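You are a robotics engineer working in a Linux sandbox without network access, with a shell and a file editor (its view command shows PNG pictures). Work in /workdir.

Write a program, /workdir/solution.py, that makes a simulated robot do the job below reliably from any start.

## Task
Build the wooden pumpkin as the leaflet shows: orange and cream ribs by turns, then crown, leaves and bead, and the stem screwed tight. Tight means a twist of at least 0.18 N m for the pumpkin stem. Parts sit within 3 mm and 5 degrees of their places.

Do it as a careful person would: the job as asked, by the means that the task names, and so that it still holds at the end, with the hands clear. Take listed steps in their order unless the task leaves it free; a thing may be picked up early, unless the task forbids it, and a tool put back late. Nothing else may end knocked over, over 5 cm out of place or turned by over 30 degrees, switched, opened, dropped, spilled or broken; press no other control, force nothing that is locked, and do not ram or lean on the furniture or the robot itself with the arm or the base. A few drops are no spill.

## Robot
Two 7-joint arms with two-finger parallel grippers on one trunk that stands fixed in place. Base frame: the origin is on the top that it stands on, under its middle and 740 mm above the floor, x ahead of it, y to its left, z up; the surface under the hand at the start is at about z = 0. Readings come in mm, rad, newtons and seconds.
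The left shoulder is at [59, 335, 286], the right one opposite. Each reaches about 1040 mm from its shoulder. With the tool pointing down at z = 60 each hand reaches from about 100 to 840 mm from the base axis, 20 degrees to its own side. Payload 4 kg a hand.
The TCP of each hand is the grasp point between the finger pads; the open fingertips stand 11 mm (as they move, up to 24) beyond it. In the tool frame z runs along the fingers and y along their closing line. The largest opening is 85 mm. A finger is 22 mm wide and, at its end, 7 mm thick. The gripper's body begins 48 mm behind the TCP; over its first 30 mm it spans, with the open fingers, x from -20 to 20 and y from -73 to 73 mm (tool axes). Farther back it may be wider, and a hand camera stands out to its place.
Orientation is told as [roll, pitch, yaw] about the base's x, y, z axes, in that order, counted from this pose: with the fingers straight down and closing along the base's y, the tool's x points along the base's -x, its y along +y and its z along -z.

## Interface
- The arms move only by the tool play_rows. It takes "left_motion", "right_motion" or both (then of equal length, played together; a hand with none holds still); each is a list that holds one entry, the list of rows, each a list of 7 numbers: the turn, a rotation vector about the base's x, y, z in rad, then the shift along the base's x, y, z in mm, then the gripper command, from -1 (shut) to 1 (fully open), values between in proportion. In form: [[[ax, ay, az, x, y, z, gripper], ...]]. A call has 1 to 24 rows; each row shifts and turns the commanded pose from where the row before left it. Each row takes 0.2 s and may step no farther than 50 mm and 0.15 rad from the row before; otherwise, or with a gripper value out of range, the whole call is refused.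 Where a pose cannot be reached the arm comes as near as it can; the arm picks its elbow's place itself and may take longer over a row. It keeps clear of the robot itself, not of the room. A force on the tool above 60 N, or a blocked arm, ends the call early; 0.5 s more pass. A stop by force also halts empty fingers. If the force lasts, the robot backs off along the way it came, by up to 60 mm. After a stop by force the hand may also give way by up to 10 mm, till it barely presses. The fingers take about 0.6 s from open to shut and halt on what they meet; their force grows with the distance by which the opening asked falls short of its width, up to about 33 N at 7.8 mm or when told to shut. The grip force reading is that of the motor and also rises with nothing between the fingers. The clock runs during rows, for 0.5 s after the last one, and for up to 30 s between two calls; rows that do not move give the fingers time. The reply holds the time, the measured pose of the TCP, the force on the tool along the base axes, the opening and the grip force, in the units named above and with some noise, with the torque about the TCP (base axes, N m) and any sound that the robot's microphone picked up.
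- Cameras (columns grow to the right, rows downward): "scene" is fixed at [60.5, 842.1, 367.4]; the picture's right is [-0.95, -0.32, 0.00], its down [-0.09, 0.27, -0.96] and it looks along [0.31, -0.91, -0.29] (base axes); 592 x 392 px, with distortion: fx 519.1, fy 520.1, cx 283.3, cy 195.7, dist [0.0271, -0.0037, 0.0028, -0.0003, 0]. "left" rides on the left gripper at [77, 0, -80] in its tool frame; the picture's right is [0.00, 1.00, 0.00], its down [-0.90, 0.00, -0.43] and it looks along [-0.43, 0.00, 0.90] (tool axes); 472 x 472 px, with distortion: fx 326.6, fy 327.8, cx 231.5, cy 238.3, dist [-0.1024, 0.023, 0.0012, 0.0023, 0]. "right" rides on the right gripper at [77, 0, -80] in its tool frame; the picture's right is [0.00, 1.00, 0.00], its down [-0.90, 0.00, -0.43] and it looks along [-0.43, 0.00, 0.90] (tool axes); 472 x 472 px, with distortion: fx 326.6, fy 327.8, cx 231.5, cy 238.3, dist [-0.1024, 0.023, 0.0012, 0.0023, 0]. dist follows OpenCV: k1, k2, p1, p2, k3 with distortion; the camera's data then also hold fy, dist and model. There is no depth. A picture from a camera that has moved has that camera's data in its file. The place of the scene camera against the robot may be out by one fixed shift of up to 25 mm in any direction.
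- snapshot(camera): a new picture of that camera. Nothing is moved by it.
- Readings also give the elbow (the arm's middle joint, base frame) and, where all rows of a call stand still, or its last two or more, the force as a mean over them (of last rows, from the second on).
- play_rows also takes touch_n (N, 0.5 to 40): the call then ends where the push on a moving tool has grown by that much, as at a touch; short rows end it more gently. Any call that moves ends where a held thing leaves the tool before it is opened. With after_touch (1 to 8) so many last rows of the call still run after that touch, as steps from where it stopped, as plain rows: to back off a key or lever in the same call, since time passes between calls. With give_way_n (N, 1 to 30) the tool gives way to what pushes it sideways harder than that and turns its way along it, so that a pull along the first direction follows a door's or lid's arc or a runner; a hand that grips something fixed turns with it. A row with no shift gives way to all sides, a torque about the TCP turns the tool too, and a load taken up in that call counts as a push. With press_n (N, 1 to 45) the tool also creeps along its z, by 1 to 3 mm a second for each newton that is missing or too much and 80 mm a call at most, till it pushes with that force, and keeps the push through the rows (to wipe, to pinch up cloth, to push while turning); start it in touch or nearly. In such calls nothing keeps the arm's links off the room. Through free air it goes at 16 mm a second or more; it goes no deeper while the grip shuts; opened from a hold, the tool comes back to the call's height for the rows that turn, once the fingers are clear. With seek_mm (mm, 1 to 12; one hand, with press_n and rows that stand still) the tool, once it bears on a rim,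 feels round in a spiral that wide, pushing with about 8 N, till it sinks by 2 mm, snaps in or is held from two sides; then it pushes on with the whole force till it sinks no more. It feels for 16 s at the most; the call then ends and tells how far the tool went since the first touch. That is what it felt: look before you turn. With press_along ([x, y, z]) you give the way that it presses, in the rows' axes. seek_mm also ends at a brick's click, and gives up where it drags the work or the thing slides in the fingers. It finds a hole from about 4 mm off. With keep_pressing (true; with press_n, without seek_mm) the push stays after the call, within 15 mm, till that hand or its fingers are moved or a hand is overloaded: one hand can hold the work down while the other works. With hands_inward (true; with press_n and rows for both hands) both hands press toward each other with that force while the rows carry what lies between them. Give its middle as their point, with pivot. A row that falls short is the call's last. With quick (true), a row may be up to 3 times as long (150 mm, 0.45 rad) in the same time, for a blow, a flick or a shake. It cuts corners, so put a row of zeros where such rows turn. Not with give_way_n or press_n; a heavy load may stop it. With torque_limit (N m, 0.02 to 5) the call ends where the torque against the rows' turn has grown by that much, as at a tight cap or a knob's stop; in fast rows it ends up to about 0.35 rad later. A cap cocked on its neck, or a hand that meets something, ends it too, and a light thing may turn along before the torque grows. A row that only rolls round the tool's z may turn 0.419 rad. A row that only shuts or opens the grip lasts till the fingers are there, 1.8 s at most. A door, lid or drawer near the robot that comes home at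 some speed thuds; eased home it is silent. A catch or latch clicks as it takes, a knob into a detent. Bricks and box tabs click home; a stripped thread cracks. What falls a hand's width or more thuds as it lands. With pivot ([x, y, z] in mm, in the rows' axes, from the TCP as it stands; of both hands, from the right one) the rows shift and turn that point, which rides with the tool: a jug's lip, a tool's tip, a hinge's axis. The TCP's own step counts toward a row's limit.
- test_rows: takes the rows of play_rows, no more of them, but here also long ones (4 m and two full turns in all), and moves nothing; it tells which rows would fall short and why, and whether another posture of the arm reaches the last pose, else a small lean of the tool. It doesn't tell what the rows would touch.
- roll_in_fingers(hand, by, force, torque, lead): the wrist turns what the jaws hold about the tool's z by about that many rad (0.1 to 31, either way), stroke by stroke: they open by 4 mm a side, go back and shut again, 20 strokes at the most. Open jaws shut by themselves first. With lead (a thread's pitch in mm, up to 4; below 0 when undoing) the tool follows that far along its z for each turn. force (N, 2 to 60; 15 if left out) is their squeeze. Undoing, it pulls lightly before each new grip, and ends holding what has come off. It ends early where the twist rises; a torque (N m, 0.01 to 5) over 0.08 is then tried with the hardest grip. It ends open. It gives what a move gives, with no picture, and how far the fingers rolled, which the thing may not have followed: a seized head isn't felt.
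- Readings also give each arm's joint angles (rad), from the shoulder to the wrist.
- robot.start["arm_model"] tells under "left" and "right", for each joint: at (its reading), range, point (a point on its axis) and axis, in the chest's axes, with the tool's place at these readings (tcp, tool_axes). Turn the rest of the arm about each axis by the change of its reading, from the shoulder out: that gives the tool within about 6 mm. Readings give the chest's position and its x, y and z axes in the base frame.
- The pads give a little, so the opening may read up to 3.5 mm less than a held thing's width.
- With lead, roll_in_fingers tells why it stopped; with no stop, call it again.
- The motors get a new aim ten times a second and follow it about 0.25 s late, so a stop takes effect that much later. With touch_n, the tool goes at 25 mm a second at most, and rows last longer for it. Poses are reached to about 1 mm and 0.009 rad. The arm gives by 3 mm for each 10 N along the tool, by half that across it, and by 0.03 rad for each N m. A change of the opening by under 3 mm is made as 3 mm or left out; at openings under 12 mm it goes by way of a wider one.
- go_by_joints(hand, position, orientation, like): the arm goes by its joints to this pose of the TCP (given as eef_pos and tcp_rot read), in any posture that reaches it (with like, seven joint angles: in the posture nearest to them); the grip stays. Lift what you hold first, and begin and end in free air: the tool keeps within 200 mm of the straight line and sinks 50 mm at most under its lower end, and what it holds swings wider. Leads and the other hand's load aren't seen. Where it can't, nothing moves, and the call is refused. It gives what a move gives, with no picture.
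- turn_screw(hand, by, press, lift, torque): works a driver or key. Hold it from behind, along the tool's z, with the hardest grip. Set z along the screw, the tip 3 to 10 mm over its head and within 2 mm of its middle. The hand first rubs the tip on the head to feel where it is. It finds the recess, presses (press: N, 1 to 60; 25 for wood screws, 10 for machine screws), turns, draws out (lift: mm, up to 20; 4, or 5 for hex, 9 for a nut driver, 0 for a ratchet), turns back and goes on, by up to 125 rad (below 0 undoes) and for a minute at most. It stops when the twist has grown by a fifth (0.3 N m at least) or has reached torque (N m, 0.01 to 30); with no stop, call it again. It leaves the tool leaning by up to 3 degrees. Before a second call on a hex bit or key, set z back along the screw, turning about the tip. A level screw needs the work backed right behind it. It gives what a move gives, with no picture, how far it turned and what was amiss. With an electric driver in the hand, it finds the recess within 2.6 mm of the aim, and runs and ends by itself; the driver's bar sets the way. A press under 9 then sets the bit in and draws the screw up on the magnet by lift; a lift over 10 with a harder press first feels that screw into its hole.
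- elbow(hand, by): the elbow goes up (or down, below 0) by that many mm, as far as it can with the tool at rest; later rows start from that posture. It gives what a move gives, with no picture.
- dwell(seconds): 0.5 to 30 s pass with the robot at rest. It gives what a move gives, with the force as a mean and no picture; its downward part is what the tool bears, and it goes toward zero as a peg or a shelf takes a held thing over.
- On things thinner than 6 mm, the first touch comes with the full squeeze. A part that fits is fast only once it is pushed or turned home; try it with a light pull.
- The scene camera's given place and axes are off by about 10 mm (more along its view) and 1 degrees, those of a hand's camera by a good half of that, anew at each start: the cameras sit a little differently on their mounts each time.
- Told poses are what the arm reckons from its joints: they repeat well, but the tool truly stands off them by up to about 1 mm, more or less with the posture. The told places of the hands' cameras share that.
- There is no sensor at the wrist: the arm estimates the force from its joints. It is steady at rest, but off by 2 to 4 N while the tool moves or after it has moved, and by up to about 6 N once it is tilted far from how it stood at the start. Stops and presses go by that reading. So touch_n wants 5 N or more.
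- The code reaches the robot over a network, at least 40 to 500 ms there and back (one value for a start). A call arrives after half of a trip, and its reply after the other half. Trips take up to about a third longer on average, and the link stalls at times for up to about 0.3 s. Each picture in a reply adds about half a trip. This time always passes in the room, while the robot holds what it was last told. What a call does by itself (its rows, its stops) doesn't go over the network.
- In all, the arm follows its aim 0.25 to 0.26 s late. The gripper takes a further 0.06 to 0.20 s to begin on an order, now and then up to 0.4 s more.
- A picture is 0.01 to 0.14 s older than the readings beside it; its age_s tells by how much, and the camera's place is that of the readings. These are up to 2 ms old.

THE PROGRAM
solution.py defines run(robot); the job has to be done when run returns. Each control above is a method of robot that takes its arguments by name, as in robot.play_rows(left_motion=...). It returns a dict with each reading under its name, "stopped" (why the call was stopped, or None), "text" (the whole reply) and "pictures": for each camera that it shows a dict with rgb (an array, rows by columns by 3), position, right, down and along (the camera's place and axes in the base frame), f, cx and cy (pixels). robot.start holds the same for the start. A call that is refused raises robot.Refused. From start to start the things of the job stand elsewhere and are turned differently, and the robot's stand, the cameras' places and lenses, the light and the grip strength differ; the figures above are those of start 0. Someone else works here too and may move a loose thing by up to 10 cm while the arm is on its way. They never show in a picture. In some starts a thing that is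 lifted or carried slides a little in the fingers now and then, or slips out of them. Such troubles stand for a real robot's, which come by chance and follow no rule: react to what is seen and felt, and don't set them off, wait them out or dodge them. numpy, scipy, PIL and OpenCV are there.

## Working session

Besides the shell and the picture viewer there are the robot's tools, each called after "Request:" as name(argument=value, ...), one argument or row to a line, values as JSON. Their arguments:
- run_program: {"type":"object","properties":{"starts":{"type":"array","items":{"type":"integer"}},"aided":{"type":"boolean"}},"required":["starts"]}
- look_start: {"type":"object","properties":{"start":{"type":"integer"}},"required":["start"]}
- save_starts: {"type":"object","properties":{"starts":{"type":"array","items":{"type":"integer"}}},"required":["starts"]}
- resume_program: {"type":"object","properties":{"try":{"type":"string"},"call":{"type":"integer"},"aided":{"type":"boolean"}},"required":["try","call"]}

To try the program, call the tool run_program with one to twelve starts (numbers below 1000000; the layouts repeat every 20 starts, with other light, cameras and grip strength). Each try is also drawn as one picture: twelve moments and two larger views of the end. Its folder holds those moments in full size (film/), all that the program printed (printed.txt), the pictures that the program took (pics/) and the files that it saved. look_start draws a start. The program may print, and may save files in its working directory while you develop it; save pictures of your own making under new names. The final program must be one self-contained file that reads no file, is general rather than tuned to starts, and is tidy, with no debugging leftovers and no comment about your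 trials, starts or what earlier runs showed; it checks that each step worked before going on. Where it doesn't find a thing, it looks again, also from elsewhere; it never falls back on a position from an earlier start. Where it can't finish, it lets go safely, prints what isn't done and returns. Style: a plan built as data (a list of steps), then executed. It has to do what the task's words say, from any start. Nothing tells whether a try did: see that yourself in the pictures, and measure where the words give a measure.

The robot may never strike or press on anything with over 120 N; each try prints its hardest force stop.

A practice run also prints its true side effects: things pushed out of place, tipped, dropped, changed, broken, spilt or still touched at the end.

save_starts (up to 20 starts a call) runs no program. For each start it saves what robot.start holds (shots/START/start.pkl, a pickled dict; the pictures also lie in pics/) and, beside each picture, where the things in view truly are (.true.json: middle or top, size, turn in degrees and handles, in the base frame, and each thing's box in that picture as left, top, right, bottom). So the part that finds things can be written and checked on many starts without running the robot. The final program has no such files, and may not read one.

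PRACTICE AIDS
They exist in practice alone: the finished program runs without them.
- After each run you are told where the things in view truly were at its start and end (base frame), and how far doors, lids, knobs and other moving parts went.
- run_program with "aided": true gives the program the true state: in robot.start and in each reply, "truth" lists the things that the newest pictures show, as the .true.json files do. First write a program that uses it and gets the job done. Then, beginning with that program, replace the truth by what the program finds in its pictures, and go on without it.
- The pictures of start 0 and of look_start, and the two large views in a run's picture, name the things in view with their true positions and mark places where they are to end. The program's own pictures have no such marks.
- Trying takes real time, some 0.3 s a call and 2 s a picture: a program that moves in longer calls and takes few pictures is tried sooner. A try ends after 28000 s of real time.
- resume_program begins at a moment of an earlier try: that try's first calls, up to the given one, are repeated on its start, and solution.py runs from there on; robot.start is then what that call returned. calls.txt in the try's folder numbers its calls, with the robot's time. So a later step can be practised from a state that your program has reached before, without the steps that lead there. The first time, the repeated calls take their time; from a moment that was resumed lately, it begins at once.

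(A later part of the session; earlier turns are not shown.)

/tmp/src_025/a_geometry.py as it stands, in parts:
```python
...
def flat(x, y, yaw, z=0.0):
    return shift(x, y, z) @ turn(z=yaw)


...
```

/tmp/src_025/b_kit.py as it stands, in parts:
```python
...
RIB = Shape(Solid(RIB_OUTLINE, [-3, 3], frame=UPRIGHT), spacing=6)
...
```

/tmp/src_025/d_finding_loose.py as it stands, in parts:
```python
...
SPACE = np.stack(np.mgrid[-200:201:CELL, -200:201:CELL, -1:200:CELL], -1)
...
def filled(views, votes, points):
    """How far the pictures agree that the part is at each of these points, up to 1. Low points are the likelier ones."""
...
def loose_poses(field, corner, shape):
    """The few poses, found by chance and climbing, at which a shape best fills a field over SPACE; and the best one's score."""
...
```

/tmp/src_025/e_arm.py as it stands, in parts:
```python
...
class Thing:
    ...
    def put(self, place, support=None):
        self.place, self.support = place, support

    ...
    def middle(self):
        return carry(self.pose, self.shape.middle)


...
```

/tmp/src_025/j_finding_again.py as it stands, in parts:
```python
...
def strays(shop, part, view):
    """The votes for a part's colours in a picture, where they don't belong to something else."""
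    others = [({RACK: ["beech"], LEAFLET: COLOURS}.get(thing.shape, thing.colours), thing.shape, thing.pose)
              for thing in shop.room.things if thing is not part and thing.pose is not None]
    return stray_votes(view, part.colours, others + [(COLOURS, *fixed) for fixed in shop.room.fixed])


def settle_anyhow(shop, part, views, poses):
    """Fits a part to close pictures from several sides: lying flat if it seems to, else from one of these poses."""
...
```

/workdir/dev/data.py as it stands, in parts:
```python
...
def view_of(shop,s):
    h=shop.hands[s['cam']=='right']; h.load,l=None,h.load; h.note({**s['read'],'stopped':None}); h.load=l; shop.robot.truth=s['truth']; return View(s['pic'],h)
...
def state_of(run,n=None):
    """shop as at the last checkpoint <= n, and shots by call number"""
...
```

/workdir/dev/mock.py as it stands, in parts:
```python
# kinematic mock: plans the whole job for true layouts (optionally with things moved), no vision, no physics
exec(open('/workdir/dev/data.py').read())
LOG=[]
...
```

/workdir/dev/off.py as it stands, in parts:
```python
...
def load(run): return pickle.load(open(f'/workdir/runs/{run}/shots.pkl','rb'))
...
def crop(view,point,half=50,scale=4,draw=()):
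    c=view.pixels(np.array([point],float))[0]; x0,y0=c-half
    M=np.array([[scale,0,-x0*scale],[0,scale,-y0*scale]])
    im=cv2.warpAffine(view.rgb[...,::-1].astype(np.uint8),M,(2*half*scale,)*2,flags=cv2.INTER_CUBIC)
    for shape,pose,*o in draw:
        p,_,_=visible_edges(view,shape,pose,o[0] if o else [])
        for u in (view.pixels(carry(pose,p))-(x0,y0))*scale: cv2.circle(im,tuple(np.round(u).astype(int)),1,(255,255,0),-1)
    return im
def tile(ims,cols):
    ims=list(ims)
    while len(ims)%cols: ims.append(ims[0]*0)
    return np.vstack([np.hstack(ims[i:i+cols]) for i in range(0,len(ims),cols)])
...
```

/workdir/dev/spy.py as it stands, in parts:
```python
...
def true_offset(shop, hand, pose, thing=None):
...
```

```bash
cd /workdir && cat dev/off.py dev/data.py dev/n7.py; python dev/n7.py 025_start188 680 712 | cut -c1-260
```

```text
import glob,pickle,sys,time,json
for f in sorted(glob.glob('/workdir/src/*.py')): exec(compile(open(f).read(),f,'exec'))
exec(open('/workdir/dev/stub.py').read())
np.set_printoptions(precision=2, suppress=True, linewidth=200)
def load(run): return pickle.load(open(f'/workdir/runs/{run}/shots.pkl','rb'))
def tool_of(s):
    r=s['read']; P=shift(*r[s['cam']+'_eef_pos']); P[:3,:3]=Rotation.from_euler('xyz',r[s['cam']+'_tcp_rot']).as_matrix()@DOWN[:3,:3]; return P
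def mount(t,deg): return nudge(np.r_[t,radians(deg)])
def crop(view,point,half=50,scale=4,draw=()):
    c=view.pixels(np.array([point],float))[0]; x0,y0=c-half
    M=np.array([[scale,0,-x0*scale],[0,scale,-y0*scale]])
    im=cv2.warpAffine(view.rgb[...,::-1].astype(np.uint8),M,(2*half*scale,)*2,flags=cv2.INTER_CUBIC)
    for shape,pose,*o in draw:
        p,_,_=visible_edges(view,shape,pose,o[0] if o else [])
        for u in (view.pixels(carry(pose,p))-(x0,y0))*scale: cv2.circle(im,tuple(np.round(u).astype(int)),1,(255,255,0),-1)
    return im
def tile(ims,cols):
    ims=list(ims)
    while len(ims)%cols: ims.append(ims[0]*0)
    return np.vstack([np.hstack(ims[i:i+cols]) for i in range(0,len(ims),cols)])
#M0={'left':mount([1.38,2.16,8.42],[-.22,.47,-.01]),'right':mount([-3.48,.47,6.52],[.42,-.06,-.37])}
#def named(run): return {s['name']:View(s['pic'],M0.get(s['cam'],np.eye(4))) for s in load(run)}
def ortho(v,P,xr,yr,z,res,gain=1.5,step=10,outline=None):
    X,Y=np.meshgrid(np.arange(*xr,res),np.arange(yr[1],yr[0],-res)); im=v.sample(np.float32(v.rgb),v.pixels(carry(P,np.stack([X,Y,0*X+z],-1))))
    im=np.ascontiguousarray(np.clip(im[...,::-1]*gain,0,255).astype(np.uint8))
    for a in range(int(np.ceil(xr[0]/step))*step,int(xr[1]),step):
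        x=int(round((a-xr[0])/res)); im[:,x]=im[:,x]*.75+50; cv2.putText(im,str(a),(x+1,10),0,.35,(255,255,255))
    for b in range(int(np.floor(yr[0]/step))*step+step,int(yr[1]),step):
        y=int(round((yr[1]-b)/res)); im[y]=im[y]*.75+50; cv2.putText(im,str(b),(1,y-1),0,.35,(255,255,255))
    if outline is not None: cv2.polylines(im,[np.round(np.c_[outline[:,0]-xr[0],yr[1]-outline[:,1]]/res).astype(np.int32)],True,(255,255,0),1)
    return im
exec(open('/workdir/dev/off.py').read())
RUNS=[f'019_start{s}' for s in (101,104,105,106,109,110,111,112,114,116,118,119)]+['014_start0','014_start2','014_start3','014_start8','015_start7','018_start13','009_start15','011_start17']+[f'020_start{s}' for s in (121,124,126,128,129,130,131,133,137,139)]
TRUTHS=pickle.load(open('/workdir/dev/truths.pkl','rb'))
class FakeRobot:
    Refused=KeyError; n=0; last={'time':0}; truth=[]
    def __init__(s,d): s.start=d
def survey_of(run):
    S=load(run); d=dict(S[0]['read']); d['pictures']={s['cam']:s['pic'] for s in S[:3]}
    shop=Shop(FakeRobot(d))
    P=truth_poses(TRUTHS[int(run.split('start')[1])%20])
    return shop,[view_of(shop,s) for s in S[3:13]],P
def view_of(shop,s):
    h=shop.hands[s['cam']=='right']; h.load,l=None,h.load; h.note({**s['read'],'stopped':None}); h.load=l; shop.robot.truth=s['truth']; return View(s['pic'],h)
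_spy=open('/workdir/dev/spy.py').read(); exec(_spy[_spy.index('TRUE_NAMES ='):]); log=print; checkpoint=lambda *a:None
def state_of(run,n=None):
    """shop as at the last checkpoint <= n, and shots by call number"""
    S=load(run); ST=pickle.load(open(f'/workdir/runs/{run}/states.pkl','rb')); k=max(k for k in ST if n is None or k<=n); st=ST[k]
    d=dict(S[0]['read']); d['pictures']={s['cam']:s['pic'] for s in S[:3]}; shop=Shop(FakeRobot(d)); A=lambda a: None if a is None else np.array(a)
    C=[c for c in pickle.load(open(f'/workdir/runs/{run}/calls.pkl','rb')) if c[0]<=k]
    by={**shop.things, **{h.side: h for h in shop.hands}, None: None}
    for h in shop.hands: h.note({**C[-1][3]})
    for nm,(p,s) in st['things'].items(): shop.things[nm].put(A(p),by[s])
    for h,t in zip(shop.hands,st['tints']):
        a,h.opening,m,h.calibrated,r,c,l,g=st['hands'][h.side]; h.grasp=g and Grasp(A(g[0]),*g[1:]); h.aim,h.mounting,h.rest,h.camera,h.load,h.tint=A(a),A(m),A(r),A(c),by[l],A(t)
    for nm,v in st['seats'].items(): shop.things[nm].seat=v and Spot(A(v[0]),by[v[1]])
    shop.room.bench=A(st['bench']); shop.room.wall=A(st['wall']); shop.working=by[st['working']]; choose_rests(shop)
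    return shop,{s['n']:s for s in S}
exec(open('dev/off.py').read())
run=sys.argv[1]; a,b=int(sys.argv[2]),int(sys.argv[3])
C=pickle.load(open(f'runs/{run}/calls.pkl','rb'))
for n,name,k,r in C:
    if a<=n<=b:
        sd='left' if 'left_motion' in k or k.get('hand')=='left' else 'right'
        print(n,name,sd,len(k.get(sd+'_motion',[[]])[0]),round(r['time'],1),r[sd+'_eef_pos'],np.array(r[sd+'_tcp_rot']),np.array(r[sd+'_joint angles']),r[sd+'_elbow'],r[sd+'_wrist_force'],r[sd+'_width'],(r['stopped'] or '')[:90])
681 play_rows left 1 1429.4 [477.2, 530.5, 152.0] [-0.   -0.35  2.09] [-0.32  0.6  -0.14  1.64  0.47  1.08  0.99] [282.1, 409.0, 634.0] [-0.6, 1.8, 0.1] 46.4 
682 play_rows left 24 1435.2 [478.4, 604.3, 189.2] [-0.16  0.22 -1.5 ] [-0.14  0.63  0.48  1.46 -0.01  1.16 -1.11] [307.0, 371.1, 624.0] [-2.0, 1.6, 0.3] 46.4 
683 play_rows left 13 1438.5 [493.8, 584.3, 107.8] [-0.01  0.24  0.12] [-0.11  0.9   0.75  1.34 -0.46  1.32 -2.39] [390.1, 372.1, 543.9] [-1.0, 0.5, -0.4] 46.4 
684 dwell right 0 1439.7 [195.7, -563.7, 430.4] [-0.   -0.   -2.62] [-0.36 -0.14  0.57  1.57  0.08  1.69  1.46] [5.9, -316.9, 703.2] [0.9, -0.3, -2.0] 85.2 
686 play_rows left 3 1441.6 [481.9, 582.2, 56.3] [-0.01  0.24  0.12] [-0.11  0.95  0.72  1.43 -0.5   1.19 -2.35] [403.1, 375.0, 525.8] [-1.4, 2.0, 1.0] 46.4 
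687 play_rows left 7 1443.8 [474.4, 580.6, 25.6] [-0.01  0.24  0.12] [-0.12  0.99  0.7   1.47 -0.53  1.11 -2.33] [411.0, 378.1, 513.0] [-2.0, 0.0, -0.6] 46.4 
688 play_rows left 1 1445.7 [475.1, 580.1, 26.0] [-0.01  0.23  0.12] [-0.12  0.99  0.7   1.47 -0.53  1.11 -2.33] [411.0, 378.1, 513.0] [1.2, 1.9, -1.3] 25.6 
689 play_rows left 3 1447.1 [475.0, 580.3, 37.5] [-0.01  0.23  0.12] [-0.11  0.97  0.71  1.48 -0.52  1.13 -2.33] [406.2, 376.2, 521.1] [1.5, 1.8, -1.5] 25.6 
690 play_rows left 3 1448.5 [483.4, 582.1, 76.7] [-0.01  0.24  0.12] [-0.1   0.93  0.74  1.41 -0.48  1.23 -2.36] [396.0, 372.1, 535.2] [-2.9, 1.8, -3.2] 25.6 
691 play_rows left 17 1452.8 [250.5, 273.6, 240.3] [ 0.    0.17 -1.17] [ 0.93 -0.11  0.43  2.2   0.16  1.18 -2.55] [39.0, 368.0, 704.0] [-1.5, 1.3, -0.1] 25.6 
692 dwell right 0 1454.1 [195.7, -563.7, 430.4] [-0.   -0.   -2.62] [-0.36 -0.14  0.57  1.57  0.08  1.69  1.46] [5.9, -316.9, 703.2] [1.3, -0.3, -2.1] 85.2 
694 play_rows left 24 1460.6 [360.6, 128.4, 305.3] [-0.04 -0.07  2.24] [ 0.91  0.19  0.34  1.67 -0.01  1.36  0.33] [113.9, 270.1, 699.0] [-2.2, 1.1, -0.6] 25.6 
695 play_rows left 18 1464.9 [400.3, 0.1, 339.8] [-0.   -0.    0.01] [ 0.72  0.39 -0.07  1.26  0.03  1.48  2.35] [183.1, 229.0, 674.9] [-1.0, 1.9, 0.7] 25.6 
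696 play_rows right 24 1470.6 [340.2, -78.5, 428.5] [-0.01 -0.69  1.04] [-0.33 -0.33 -0.47  1.92 -0.74  1.13 -2.06] [-71.9, -291.9, 683.7] [1.5, -0.3, -0.4] 85.2 
697 dwell right 0 1471.9 [340.2, -78.4, 428.4] [-0.01 -0.69  1.05] [-0.32 -0.32 -0.47  1.92 -0.74  1.13 -2.06] [-71.1, -293.0, 684.0] [1.4, -0.2, -0.7] 85.2 
699 dwell right 0 1473.5 [340.2, -78.4, 428.4] [-0.01 -0.69  1.05] [-0.32 -0.32 -0.47  1.92 -0.74  1.13 -2.06] [-71.1, -293.0, 684.0] [1.3, -0.2, -0.7] 85.2 
700 play_rows right 24 1479.4 [195.5, -564.2, 430.4] [ 0.    0.   -2.61] [-0.31 -0.15  0.61  1.57  0.08  1.69  1.46] [2.0, -318.0, 702.1] [2.5, -0.4, -1.3] 85.2 
701 play_rows left 24 1485.0 [341.2, 163.6, 291.4] [-0.09 -0.05  2.88] [ 0.92  0.13  0.38  1.79  0.02  1.31 -0.29] [97.9, 289.0, 703.0] [-2.6, 2.1, 1.4] 25.6 
702 play_rows left 18 1489.4 [250.8, 272.9, 240.2] [-0.    0.17 -1.17] [ 0.95 -0.11  0.46  2.2   0.16  1.18 -2.54] [40.0, 368.1, 704.0] [-2.0, 1.5, -0.9] 25.6 
703 play_rows left 2 1490.6 [255.0, 261.2, 229.1] [-0.    0.12 -1.17] [ 0.94 -0.1   0.46  2.22  0.13  1.1  -2.52] [43.0, 364.1, 705.0] [-2.3, -0.9, -1.1] 25.6 
704 play_rows left 4 1492.2 [255.4, 261.4, 212.0] [-0.    0.12 -1.17] [ 0.93 -0.06  0.47  2.26  0.12  1.03 -2.51] [51.1, 352.0, 706.1] [-1.5, 0.8, 1.5] 25.6 
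705 dwell right 0 1493.7 [196.0, -563.8, 430.2] [ 0.    0.   -2.62] [-0.31 -0.15  0.61  1.57  0.08  1.69  1.45] [2.9, -319.0, 703.1] [1.4, -0.5, -2.1] 85.2 
707 play_rows left 4 1495.9 [255.5, 261.0, 210.0] [-0.    0.12 -1.17] [ 0.93 -0.06  0.46  2.27  0.12  1.02 -2.51] [52.1, 351.0, 706.0] [0.1, 1.3, 0.2] 25.6 stopped in row 3 (left hand): the force on the tool changed by as much as was asked; the c
708 play_rows left 4 1497.5 [255.3, 260.8, 229.0] [-0.    0.12 -1.17] [ 0.93 -0.09  0.45  2.22  0.13  1.1  -2.52] [43.0, 362.8, 704.8] [-1.4, 2.8, -0.4] 25.6 
709 play_rows left 4 1499.0 [255.5, 260.8, 211.6] [-0.    0.12 -1.17] [ 0.92 -0.06  0.45  2.26  0.12  1.03 -2.51] [50.8, 352.0, 706.1] [-2.1, -0.4, -0.1] 25.6 
710 dwell right 0 1500.3 [196.0, -563.8, 430.2] [ 0.    0.   -2.62] [-0.31 -0.15  0.61  1.57  0.08  1.69  1.45] [2.9, -319.0, 703.1] [1.4, -0.4, -2.1] 85.2 
712 play_rows left 4 1502.7 [255.5, 260.9, 209.7] [-0.    0.12 -1.17] [ 0.92 -0.06  0.45  2.27  0.12  1.02 -2.51] [52.2, 349.9, 705.9] [-1.0, 1.4, -0.7] 25.6 stopped in row 3 (left hand): the force on the tool changed by as much as was asked; the c
```

```bash
cd /workdir && export OMP_NUM_THREADS=1 && cat > dev/pics.py <<'EOF'
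# python dev/pics.py RUN out cols scale n1 n2 ... : the program's pictures by call number
import sys,pickle,cv2,numpy as np
run,out,cols,sc=sys.argv[1],sys.argv[2],int(sys.argv[3]),float(sys.argv[4])
S={s['n']:s for s in pickle.load(open(f'/workdir/runs/{run}/shots.pkl','rb'))}
ns=[]
for a in sys.argv[5:]:
    if '-' in a: lo,hi=map(int,a.split('-')); ns+=[n for n in S if lo<=n<=hi]
    else: ns.append(min(S,key=lambda n:abs(n-int(a))))
ims=[]
for n in ns:
    im=cv2.resize(np.uint8(S[n]['pic']['rgb'])[...,::-1],None,fx=sc,fy=sc,interpolation=cv2.INTER_CUBIC); cv2.putText(im,f"{n} {S[n]['cam']}",(4,16),0,.55,(0,255,255),2); ims.append(im)
while len(ims)%cols: ims.append(ims[0]*0)
cv2.imwrite(out,np.vstack([np.hstack(ims[i:i+cols]) for i in range(0,len(ims),cols)])); print(ns)
EOF
python dev/pics.py 025_start188 /tmp/a.png 3 1 659 664 685 693 698 706
```

```text
[659, 664, 685, 693, 698, 706]
```

View /tmp/a.png

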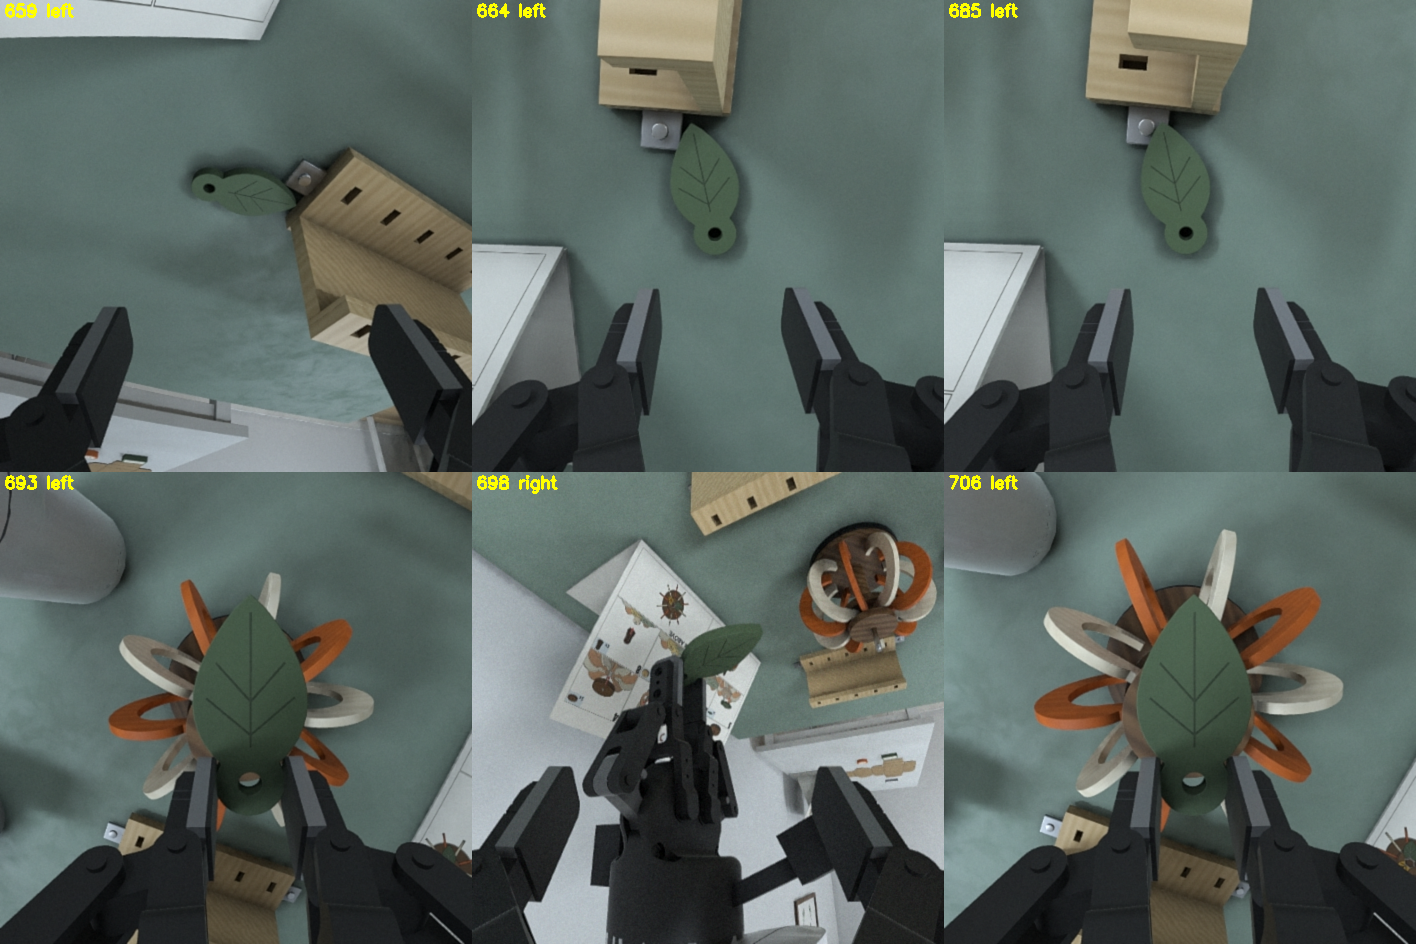

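```bash
cd /workdir && export OMP_NUM_THREADS=1 && python dev/pics.py 025_start189 /tmp/a.png 3 1 245 251 254 260 272 278; sed -n '/DROP orange rib 3/,/call 320/p' runs/025_start189/log.txt | cut -c1-200; python dev/n7.py 025_start189 255 268 | cut -c1-220;  python dev/pics.py 025_start192 /tmp/b.png 4 .8 218-250; sed -n '/DROP orange rib 3/,/call 288/p' runs/025_start192/log.txt | cut -c1-200 | head -50
```

```text
[247, 250, 254, 260, 270, 278]
NOTE DROP orange rib 3 [271.39 470.86 209.8 ] call 239
   [240] SOUND ['heard: thud']
MISHAP Lost('the orange rib 3 is not where it was') call 241
checkpoint 241 mishap t 535.8
   search part orange rib 3 at [256.22 460.96   0.  ] False call 244
      score 0.53 [289.46 516.08  59.93] 0
   search part orange rib 3 at [289.46 516.08  59.93] True call 247
      score 0.68 [250.46 498.95   9.62] 1
   search part orange rib 3 at [250.46 498.95   9.62] True call 250
      score 0.78 [251.22 500.63  11.87] 2
   guess orange rib 3 0.39 [256.42 498.3    3.  ] -19
   anyhow orange rib 3 [(0.87, 269), (0.88, 273), (0.87, 269), (0.88, 271), (0.64, 78)] True TRUE [-0.34 -0.3   0.37] tilt 81 (mine 81.5) yaw -12.0 (mine -11.5)
NOTE drag orange rib 3 left 3.13 [-101.42  -27.18    0.  ] call 254
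   measure orange rib 3 0.94 73 [ 0.31  0.   -0.09] [ 0.  -0.   3.8]
   search part orange rib 3 at [139.22 473.9    0.  ] False call 267
      score 0.53 [270.67 507.82  60.83] 0
   search part orange rib 3 at [270.67 507.82  60.83] True call 270
      score 0.65 [243.58 496.31  11.82] 1
   search part orange rib 3 at [243.58 496.31  11.82] True call 274
      score 0.75 [244.26 497.62  10.64] 2
   guess orange rib 3 0.43 [247.15 499.06   3.  ] -12
   anyhow orange rib 3 [(0.89, 270), (0.89, 270), (0.89, 269), (0.9, 272), (0.64, 91)] True TRUE [-1.03 -0.78 -0.7 ] tilt 81 (mine 81.1) yaw -10.0 (mine -9.6)
NOTE drag orange rib 3 left 3.13 [-101.42  -27.18    0.  ] call 278
   measure orange rib 3 0.92 71 [ 0.55  0.01 -0.04] [-0.    0.    9.01]
   search part orange rib 3 at [132.78 473.75   0.  ] False call 289
      score 0.54 [247.19 457.11  64.6 ] 0
   search part orange rib 3 at [247.19 457.11  64.6 ] True call 292
      score 0.66 [243.3  496.27  10.42] 1
   search part orange rib 3 at [243.3  496.27  10.42] True call 295
      score 0.77 [243.22 495.97  10.62] 2
   guess orange rib 3 0.44 [246.7  498.11   3.  ] -13
   anyhow orange rib 3 [(0.89, 269), (0.89, 268), (0.89, 268), (0.88, 267), (0.63, 91)] True TRUE [-1.08 -1.23 -0.53] tilt 81 (mine 81.3) yaw -11.0 (mine -10.5)
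NOTE drag orange rib 3 left 3.13 [-101.42  -27.18    0.  ] call 299
   measure orange rib 3 0.95 73 [ 0.28 -0.04 -0.32] [0.   0.   6.45]
   search part orange rib 3 at [131.69 472.78   0.  ] False call 310
      score 0.54 [246.08 458.06  48.66] 0
   search part orange rib 3 at [246.08 458.06  48.66] True call 313
      score 0.66 [242.24 494.42  10.86] 1
   search part orange rib 3 at [242.24 494.42  10.86] True call 316
      score 0.76 [243.29 496.95  10.44] 2
   guess orange rib 3 0.43 [246.7  497.85   3.  ] -14
   anyhow orange rib 3 [(0.9, 273), (0.9, 273), (0.9, 273), (0.9, 272), (0.68, 99)] True TRUE [-0.99 -1.3  -0.58] tilt 81 (mine 81.4) yaw -11.0 (mine -10.5)
NOTE drag orange rib 3 left 3.13 [-101.42  -27.18    0.  ] call 320
255 play_rows left 1 579.5 [284.1, 441.0, 181.4] [ 0.   -0.35  2.1 ] [-1.1   0.52 -1.39  2.21  0.78  1.27  0.3 ] [143.0, 516.0, 654.0] [1.2, -1.0, -0.4] 0.0 
256 play_rows left 9 582.0 [195.8, 563.9, 430.6] [-0.01 -0.    2.62] [-2.26  0.58 -2.1   1.54  0.52  1.88  0.77] [-95.0, 493.0, 641.9] [1.8, -2.8, 0.4] 0.0 
257 go_by_joints left 0 588.4 [194.7, 564.3, 430.2] [ 0.   -0.    2.62] [-1.06 -0.1  -0.01  1.56  0.    1.68  1.57] [34.8, 296.0, 705.1] [1.2, -1.5, 0.7] 0.0 
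258 play_rows left 12 591.6 [269.6, 475.5, 108.6] [0.36 0.34 1.46] [-0.79  0.58 -0.26  1.97  0.12  1.1   2.2 ] [217.9, 497.9, 638.1] [0.7, -1.3, 0.9] 0.0 
259 dwell right 0 592.8 [194.6, -564.1, 429.9] [ 0.01  0.   -2.62] [ 0.35 -0.33  0.97  1.59  0.27  1.73  1.17] [-59.0, -383.0, 686.0] [-0.2, 1.1, -1.5] 84.8 
261 play_rows left 3 594.5 [249.4, 461.4, 61.4] [0.37 0.34 1.46] [-0.77  0.66 -0.22  2.08  0.14  0.91  2.19] [241.9, 511.9, 619.1] [1.6, -0.7, 1.0] 0.0 
262 play_rows left 7 596.6 [237.1, 453.3, 34.3] [0.36 0.34 1.46] [-0.76  0.72 -0.2   2.14  0.16  0.8   2.17] [255.9, 523.1, 604.0] [3.1, -1.0, 2.4] 0.0 
263 play_rows left 23 602.0 [135.4, 425.4, 26.1] [0.36 0.34 1.46] [-0.85  0.69 -0.13  2.46  0.28  0.51  2.19] [233.1, 533.0, 610.8] [4.7, -1.4, 6.7] 0.0 
264 play_rows left 1 602.9 [134.7, 425.0, 26.1] [0.36 0.34 1.46] [-0.85  0.69 -0.13  2.46  0.28  0.51  2.19] [233.1, 533.0, 610.8] [2.2, -1.2, 2.1] 0.0 
265 play_rows left 6 604.9 [168.2, 447.6, 108.0] [0.36 0.34 1.46] [-0.91  0.45 -0.24  2.28  0.17  0.92  2.28] [165.9, 477.0, 666.0] [3.5, -0.5, -1.1] 0.0 
266 play_rows left 1 606.7 [168.4, 447.8, 107.6] [0.36 0.34 1.46] [-0.91  0.45 -0.24  2.28  0.17  0.92  2.28] [167.1, 477.9, 665.2] [3.6, -0.5, -0.9] 85.2 
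267 play_rows right 1 607.6 [194.6, -564.1, 429.9] [ 0.01  0.   -2.62] [ 0.35 -0.33  0.97  1.59  0.27  1.73  1.17] [-59.0, -383.0, 686.0] [-0.1, 1.0, -1.5] 84.8 
268 play_rows left 13 611.1 [176.0, 459.5, 304.1] [-0.   0.   2.8] [-0.99 -0.32 -0.09  2.12 -0.03  1.34  1.25] [-18.1, 222.2, 685.0] [2.3, -0.8, 0.4] 85.2 
[224, 227, 230, 234, 237, 240, 244, 247, 250]
NOTE DROP orange rib 3 [ 279.75 -111.99  213.4 ] call 216
   [217] SOUND ['heard: thud']
MISHAP Lost('the orange rib 3 is not where it was') call 218
checkpoint 218 mishap t 562.8
   search part orange rib 3 at [ 306.96 -129.98    0.  ] False call 221
      score 0.42 [427.92 -40.11  47.52] 0
   search part orange rib 3 at [427.92 -40.11  47.52] True call 224
      score 0.4 [435.36 -37.36  51.31] 1
   search part orange rib 3 at [435.36 -37.36  51.31] True call 227
      score 0.44 [432.16 -34.16  47.69] 2
   guess orange rib 3 0.21 [416.05  23.19   3.  ] 150
   anyhow orange rib 3 [(0.4, 129), (0.39, 125), (0.38, 129), (0.38, 121)] False TRUE [13.64  7.32  6.71] tilt 118 (mine 16.6) yaw -163.0 (mine -161.5)
   search part orange rib 3 at [432.16 -34.16  47.69] True call 230
      score 0.28 [430.03 -35.99  51.99] 3
   guess orange rib 3 0.03 [489.71 -53.6    3.  ] -8
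   anyhow orange rib 3 [(0.3, 148), (0.3, 149), (0.34, 173), (0.28, 136)] False TRUE [10.67  9.13  4.97] tilt 118 (mine 25.9) yaw -163.0 (mine -170.2)
   search part orange rib 3 at [430.03 -35.99  51.99] True call 234
      score 0.2 [ 236. -272.    0.] 0
   search part orange rib 3 at [ 236. -272.    0.] False call 237
      score 0.08 [276. 192.   0.] 0
   search part orange rib 3 at [276. 192.   0.] False call 240
      score 0.02 [ 560. -368.    0.] 0
   search part orange rib 3 at [ 560. -368.    0.] False call 244
      score 0.02 [ 320. -472.    0.] 0
   search part orange rib 3 at [ 320. -472.    0.] False call 247
      score 0.02 [  4. 108.   0.] 0
   search part orange rib 3 at [  4. 108.   0.] False call 250
      score -0.08 [712. -56.   0.] 0
   search part orange rib 3 at [712. -56.   0.] False call 254
      score -0.0 [ 624. -332.    0.] 0
   search part orange rib 3 at [ 624. -332.    0.] False call 258
      score 0.0 [  40. -612.    0.] 0
   search part orange rib 3 at [  40. -612.    0.] False call 262
      score 0.0 [684. 336.   0.] 0
   search part orange rib 3 at [684. 336.   0.] False call 265
      score 0.01 [ 16. 444.   0.] 0
   search part orange rib 3 at [ 16. 444.   0.] False call 269
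      score 0.0 [ 296. -792.    0.] 0
   search part orange rib 3 at [ 296. -792.    0.] False call 273
      score 0.0 [476. 132.   0.] 0
   search part orange rib 3 at [476. 132.   0.] False call 278
      score 0.18 [ 716. -764.    0.] 0
   search part orange rib 3 at [ 716. -764.    0.] False call 283
      score 0.0 [376. 476.   0.] 0
MISHAP NoWay('the orange rib 3 is not to be found') call 288
```

View /tmp/a.png

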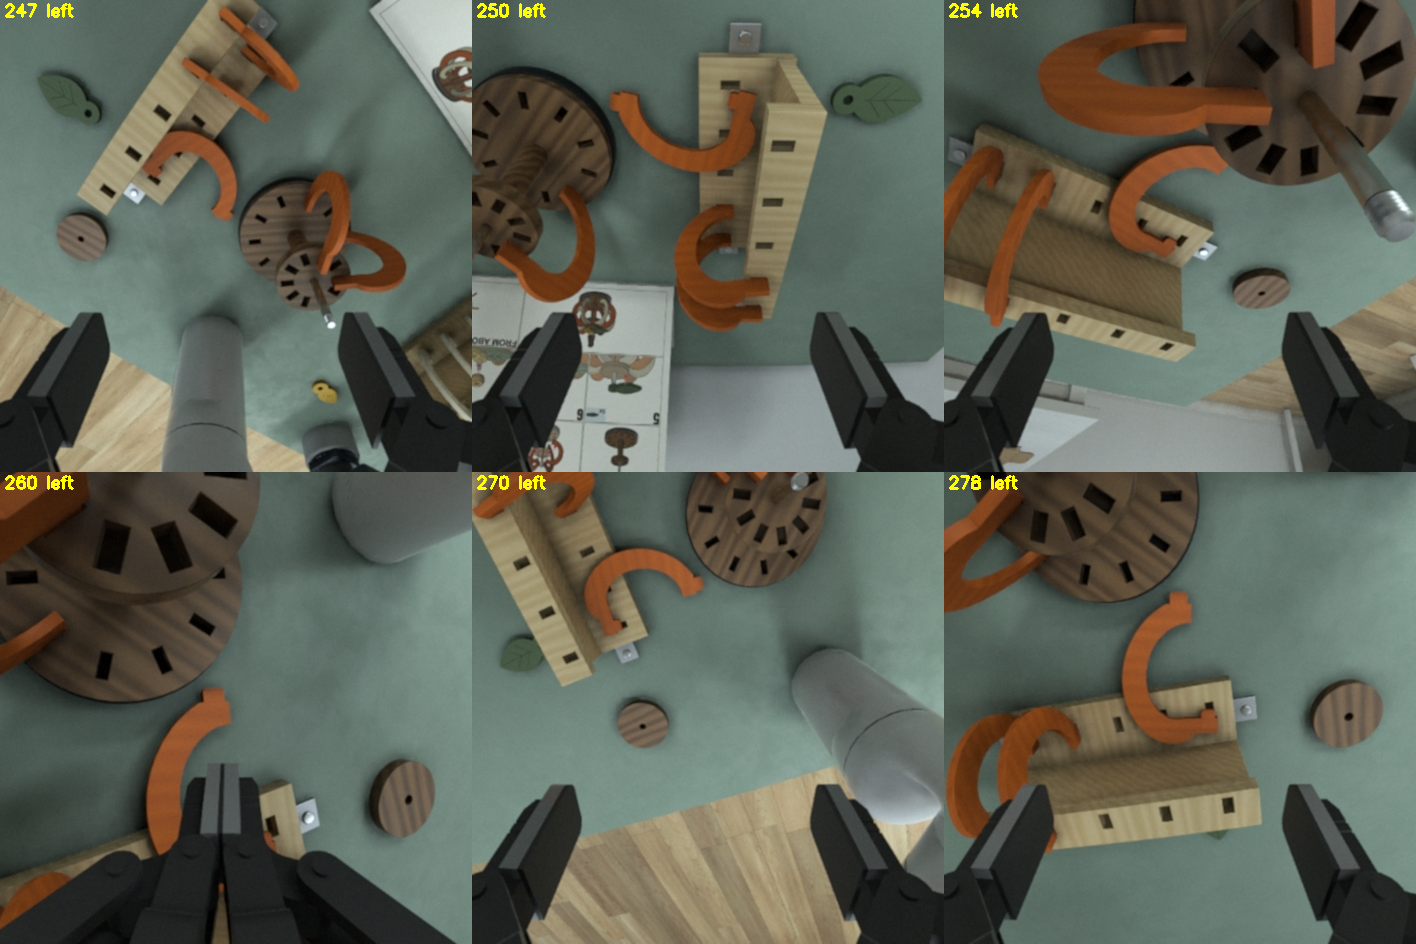

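View /tmp/b.png

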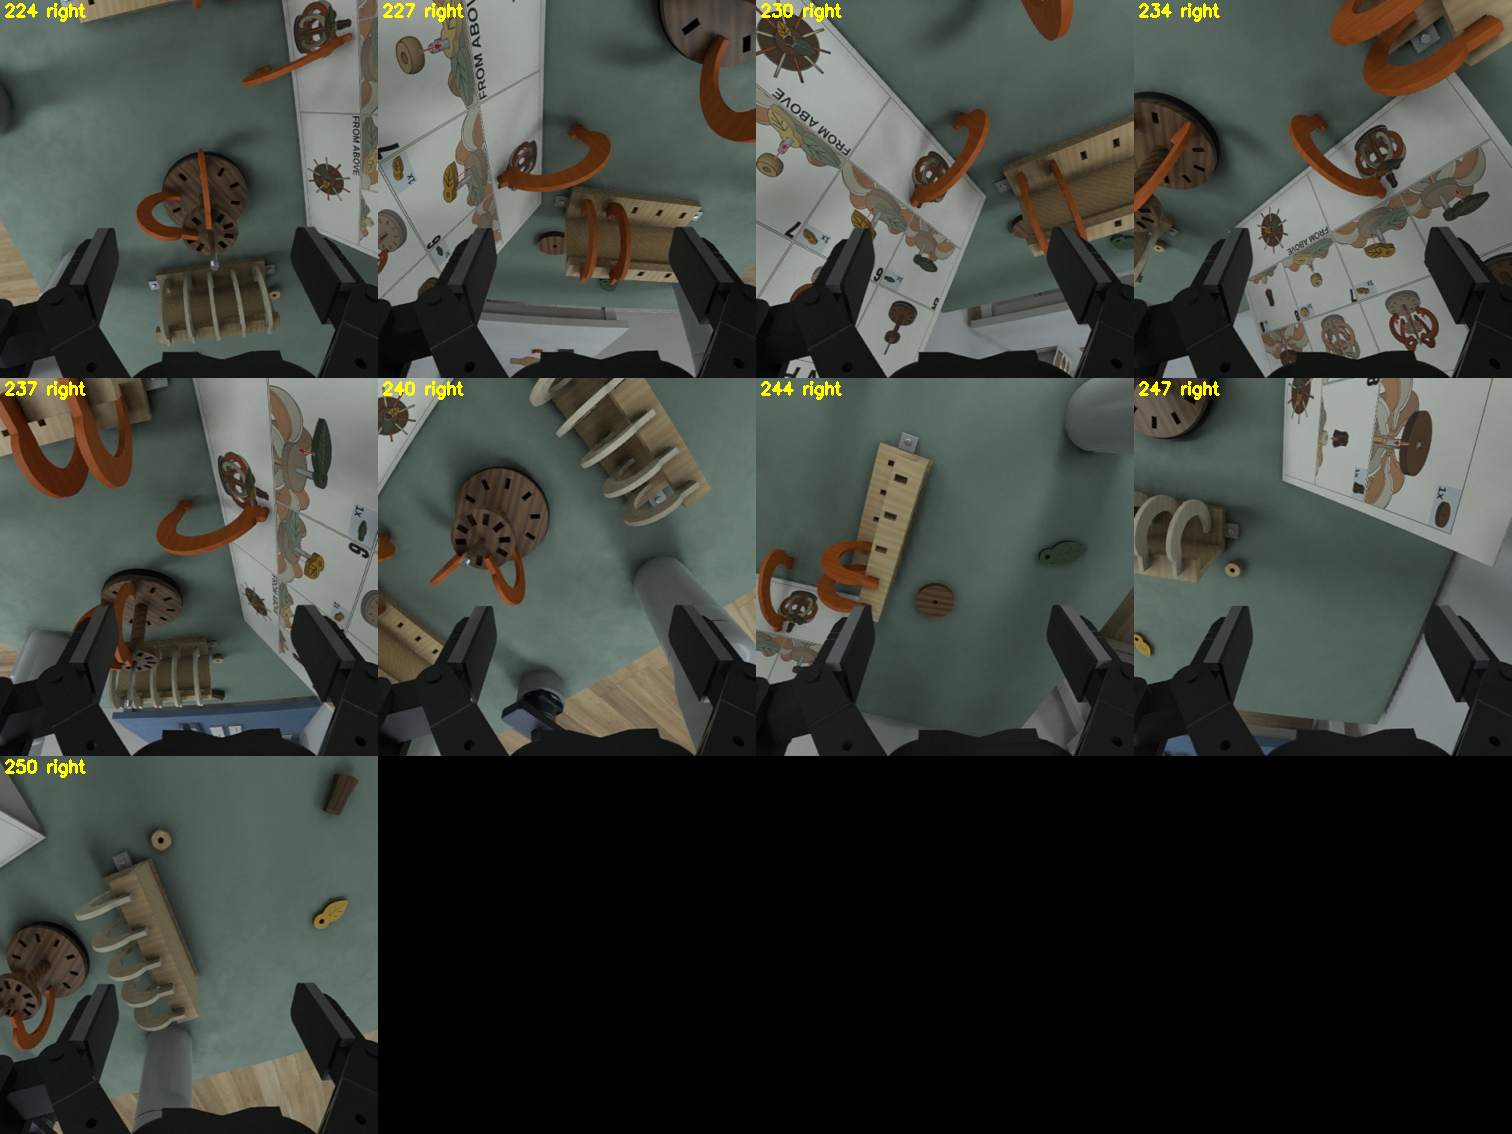

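```bash
cd /workdir && export OMP_NUM_THREADS=1 && cat > dev/falls.py <<'EOF'
exec(open('/workdir/dev/data.py').read())
import re
def falls(pattern='025*', what='rib'):
    """(run, part, mishap call, [(call, point, spotted)]) for each search after a mishap"""
    out=[]
    for d in sorted(glob.glob('/workdir/runs/'+pattern)):
        cur=None
        for l in open(d+'/log.txt'):
            if m:=re.match(r"MISHAP Lost\('the (.*) is not where it was'\) call (\d+)",l): cur=(d.split('/')[-1],m[1],int(m[2]),[]); out.append(cur)
            elif cur and (m:=re.match(r"   search part (.*) at \[(.*)\] (\w+) call (\d+)",l)): cur[3].append((int(m[4]),np.array(m[2].split(),float),m[3]=='True'))
            elif not l.startswith((' ','checkpoint')): cur=None
    return [f for f in out if what in f[1] and f[3]]
def replay(f,nmax=4):
    run,name,n,looks=f; shop,S=state_of(run,n); part=shop.things[name]; part.put(flat(*part.middle[:2],0)@part.restings[0]); part.seat=None
    views=[view_of(shop,S[min(k for k in S if k>c)]) for c,_,_ in looks[:nmax]]
    return shop,part,views,looks[:nmax]
EOF
cat > dev/s1.py <<'EOF'
exec(open('/workdir/dev/falls.py').read())
log=lambda *a:None
out={}; ims=[]
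for f in falls():
    shop,part,views,looks=replay(f)
    votes=[strays(shop,part,v) for v in views]; cells=SPACE+looks[-1][1]*(1,1,0)
    score,poses=loose_poses(filled(views,votes,cells),cells[0,0,0],part.shape)
    ok=settle_anyhow(shop,part,views[1:],poses)
    print(f[:3],round(score,2),ok,part.middle,true_offset(shop,None,part.pose,part),flush=True)
    if ok: out[f[:3]]=part.pose
    ims.append(crop(views[-1],part.middle if ok else looks[-1][1],140,1,[(RIB,part.pose)])); cv2.putText(ims[-1],f"{f[0][-3:]} {f[2]}",(4,16),0,.55,(0,255,255),2)
pickle.dump(out,open('/workdir/dev/fallen.pkl','wb')); cv2.imwrite('/tmp/a.png',tile(ims,5))
EOF
timeout 560 python dev/s1.py
```

```text
('025_start184', 'orange rib 1', 116) 0.72 True [ 304.96 -107.16    3.  ] TRUE [ 0.04  0.16 -0.  ] tilt 90 (mine 90.0) yaw 117.0 (mine 116.7)
('025_start184', 'orange rib 2', 194) 0.73 True [-76.   140.75   3.  ] TRUE [-0.    0.25 -0.  ] tilt 90 (mine 90.0) yaw 25.0 (mine 24.8)
('025_start184', 'cream rib 1', 408) 0.63 True [280.47  71.13  21.49] TRUE [-0.47 -0.13 -0.49] tilt 106 (mine 106.1) yaw -19.0 (mine -19.2)
('025_start184', 'cream rib 3', 642) 0.73 True [ 241.36 -106.16   14.22] TRUE [-0.36  0.16 -0.22] tilt 84 (mine 83.7) yaw -33.0 (mine -32.2)
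('025_start188', 'orange rib 3', 177) 0.8 True [344.35 399.07   3.  ] TRUE [ 0.65 -0.07 -0.  ] tilt 90 (mine 90.0) yaw 114.0 (mine 114.3)
('025_start188', 'orange rib 5', 299) 0.73 True [363.5  379.36  41.75] TRUE [ 0.5  -0.36  0.25] tilt 97 (mine 96.8) yaw 144.0 (mine 145.2)
('025_start188', 'cream rib 5', 491) 0.49 True [129.55 284.02  40.87] TRUE [-0.55 -0.02 -0.87] tilt 86 (mine 86.3) yaw 94.0 (mine 93.7)
('025_start189', 'orange rib 2', 158) 0.77 True [200.63 476.21  11.35] TRUE [-0.63 -0.21 -0.35] tilt 97 (mine 97.2) yaw -30.0 (mine -30.7)
('025_start189', 'orange rib 3', 241) 0.78 True [251.35 500.3   12.61] TRUE [-0.35 -0.3   0.39] tilt 81 (mine 81.5) yaw -12.0 (mine -11.5)
('025_start192', 'orange rib 2', 150) 0.76 True [ 412.89 -121.8     3.  ] TRUE [ 0.11  0.8  -0.  ] tilt 90 (mine 90.0) yaw 19.0 (mine 19.0)
('025_start192', 'orange rib 3', 218) 0.4 False [ 306.96 -129.98    3.  ] TRUE [ 10.04 -22.02  76.  ] tilt 0 (mine 90.0) yaw 86.0 (mine 0.0)
('025_start195', 'orange rib 1', 122) -0.02 False [ 338.08 -318.85    3.  ] TRUE [-143.08  205.85   66.  ] tilt 0 (mine 90.0) yaw -45.0 (mine 0.0)
('025_start199', 'orange rib 2', 141) 0.67 True [319.77 -33.28  40.25] TRUE [-0.77  0.28 -0.25] tilt 86 (mine 86.2) yaw 78.0 (mine 80.5)
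('025_start199', 'orange rib 4', 244) 0.53 True [357.95 -51.08  38.36] TRUE [0.05 1.08 1.64] tilt 77 (mine 76.9) yaw 17.0 (mine 17.9)
('025_start199', 'cream rib 2', 375) 0.73 True [630.34  66.52   3.  ] TRUE [-0.34  0.48 -0.  ] tilt 90 (mine 90.0) yaw 136.0 (mine 136.1)
```

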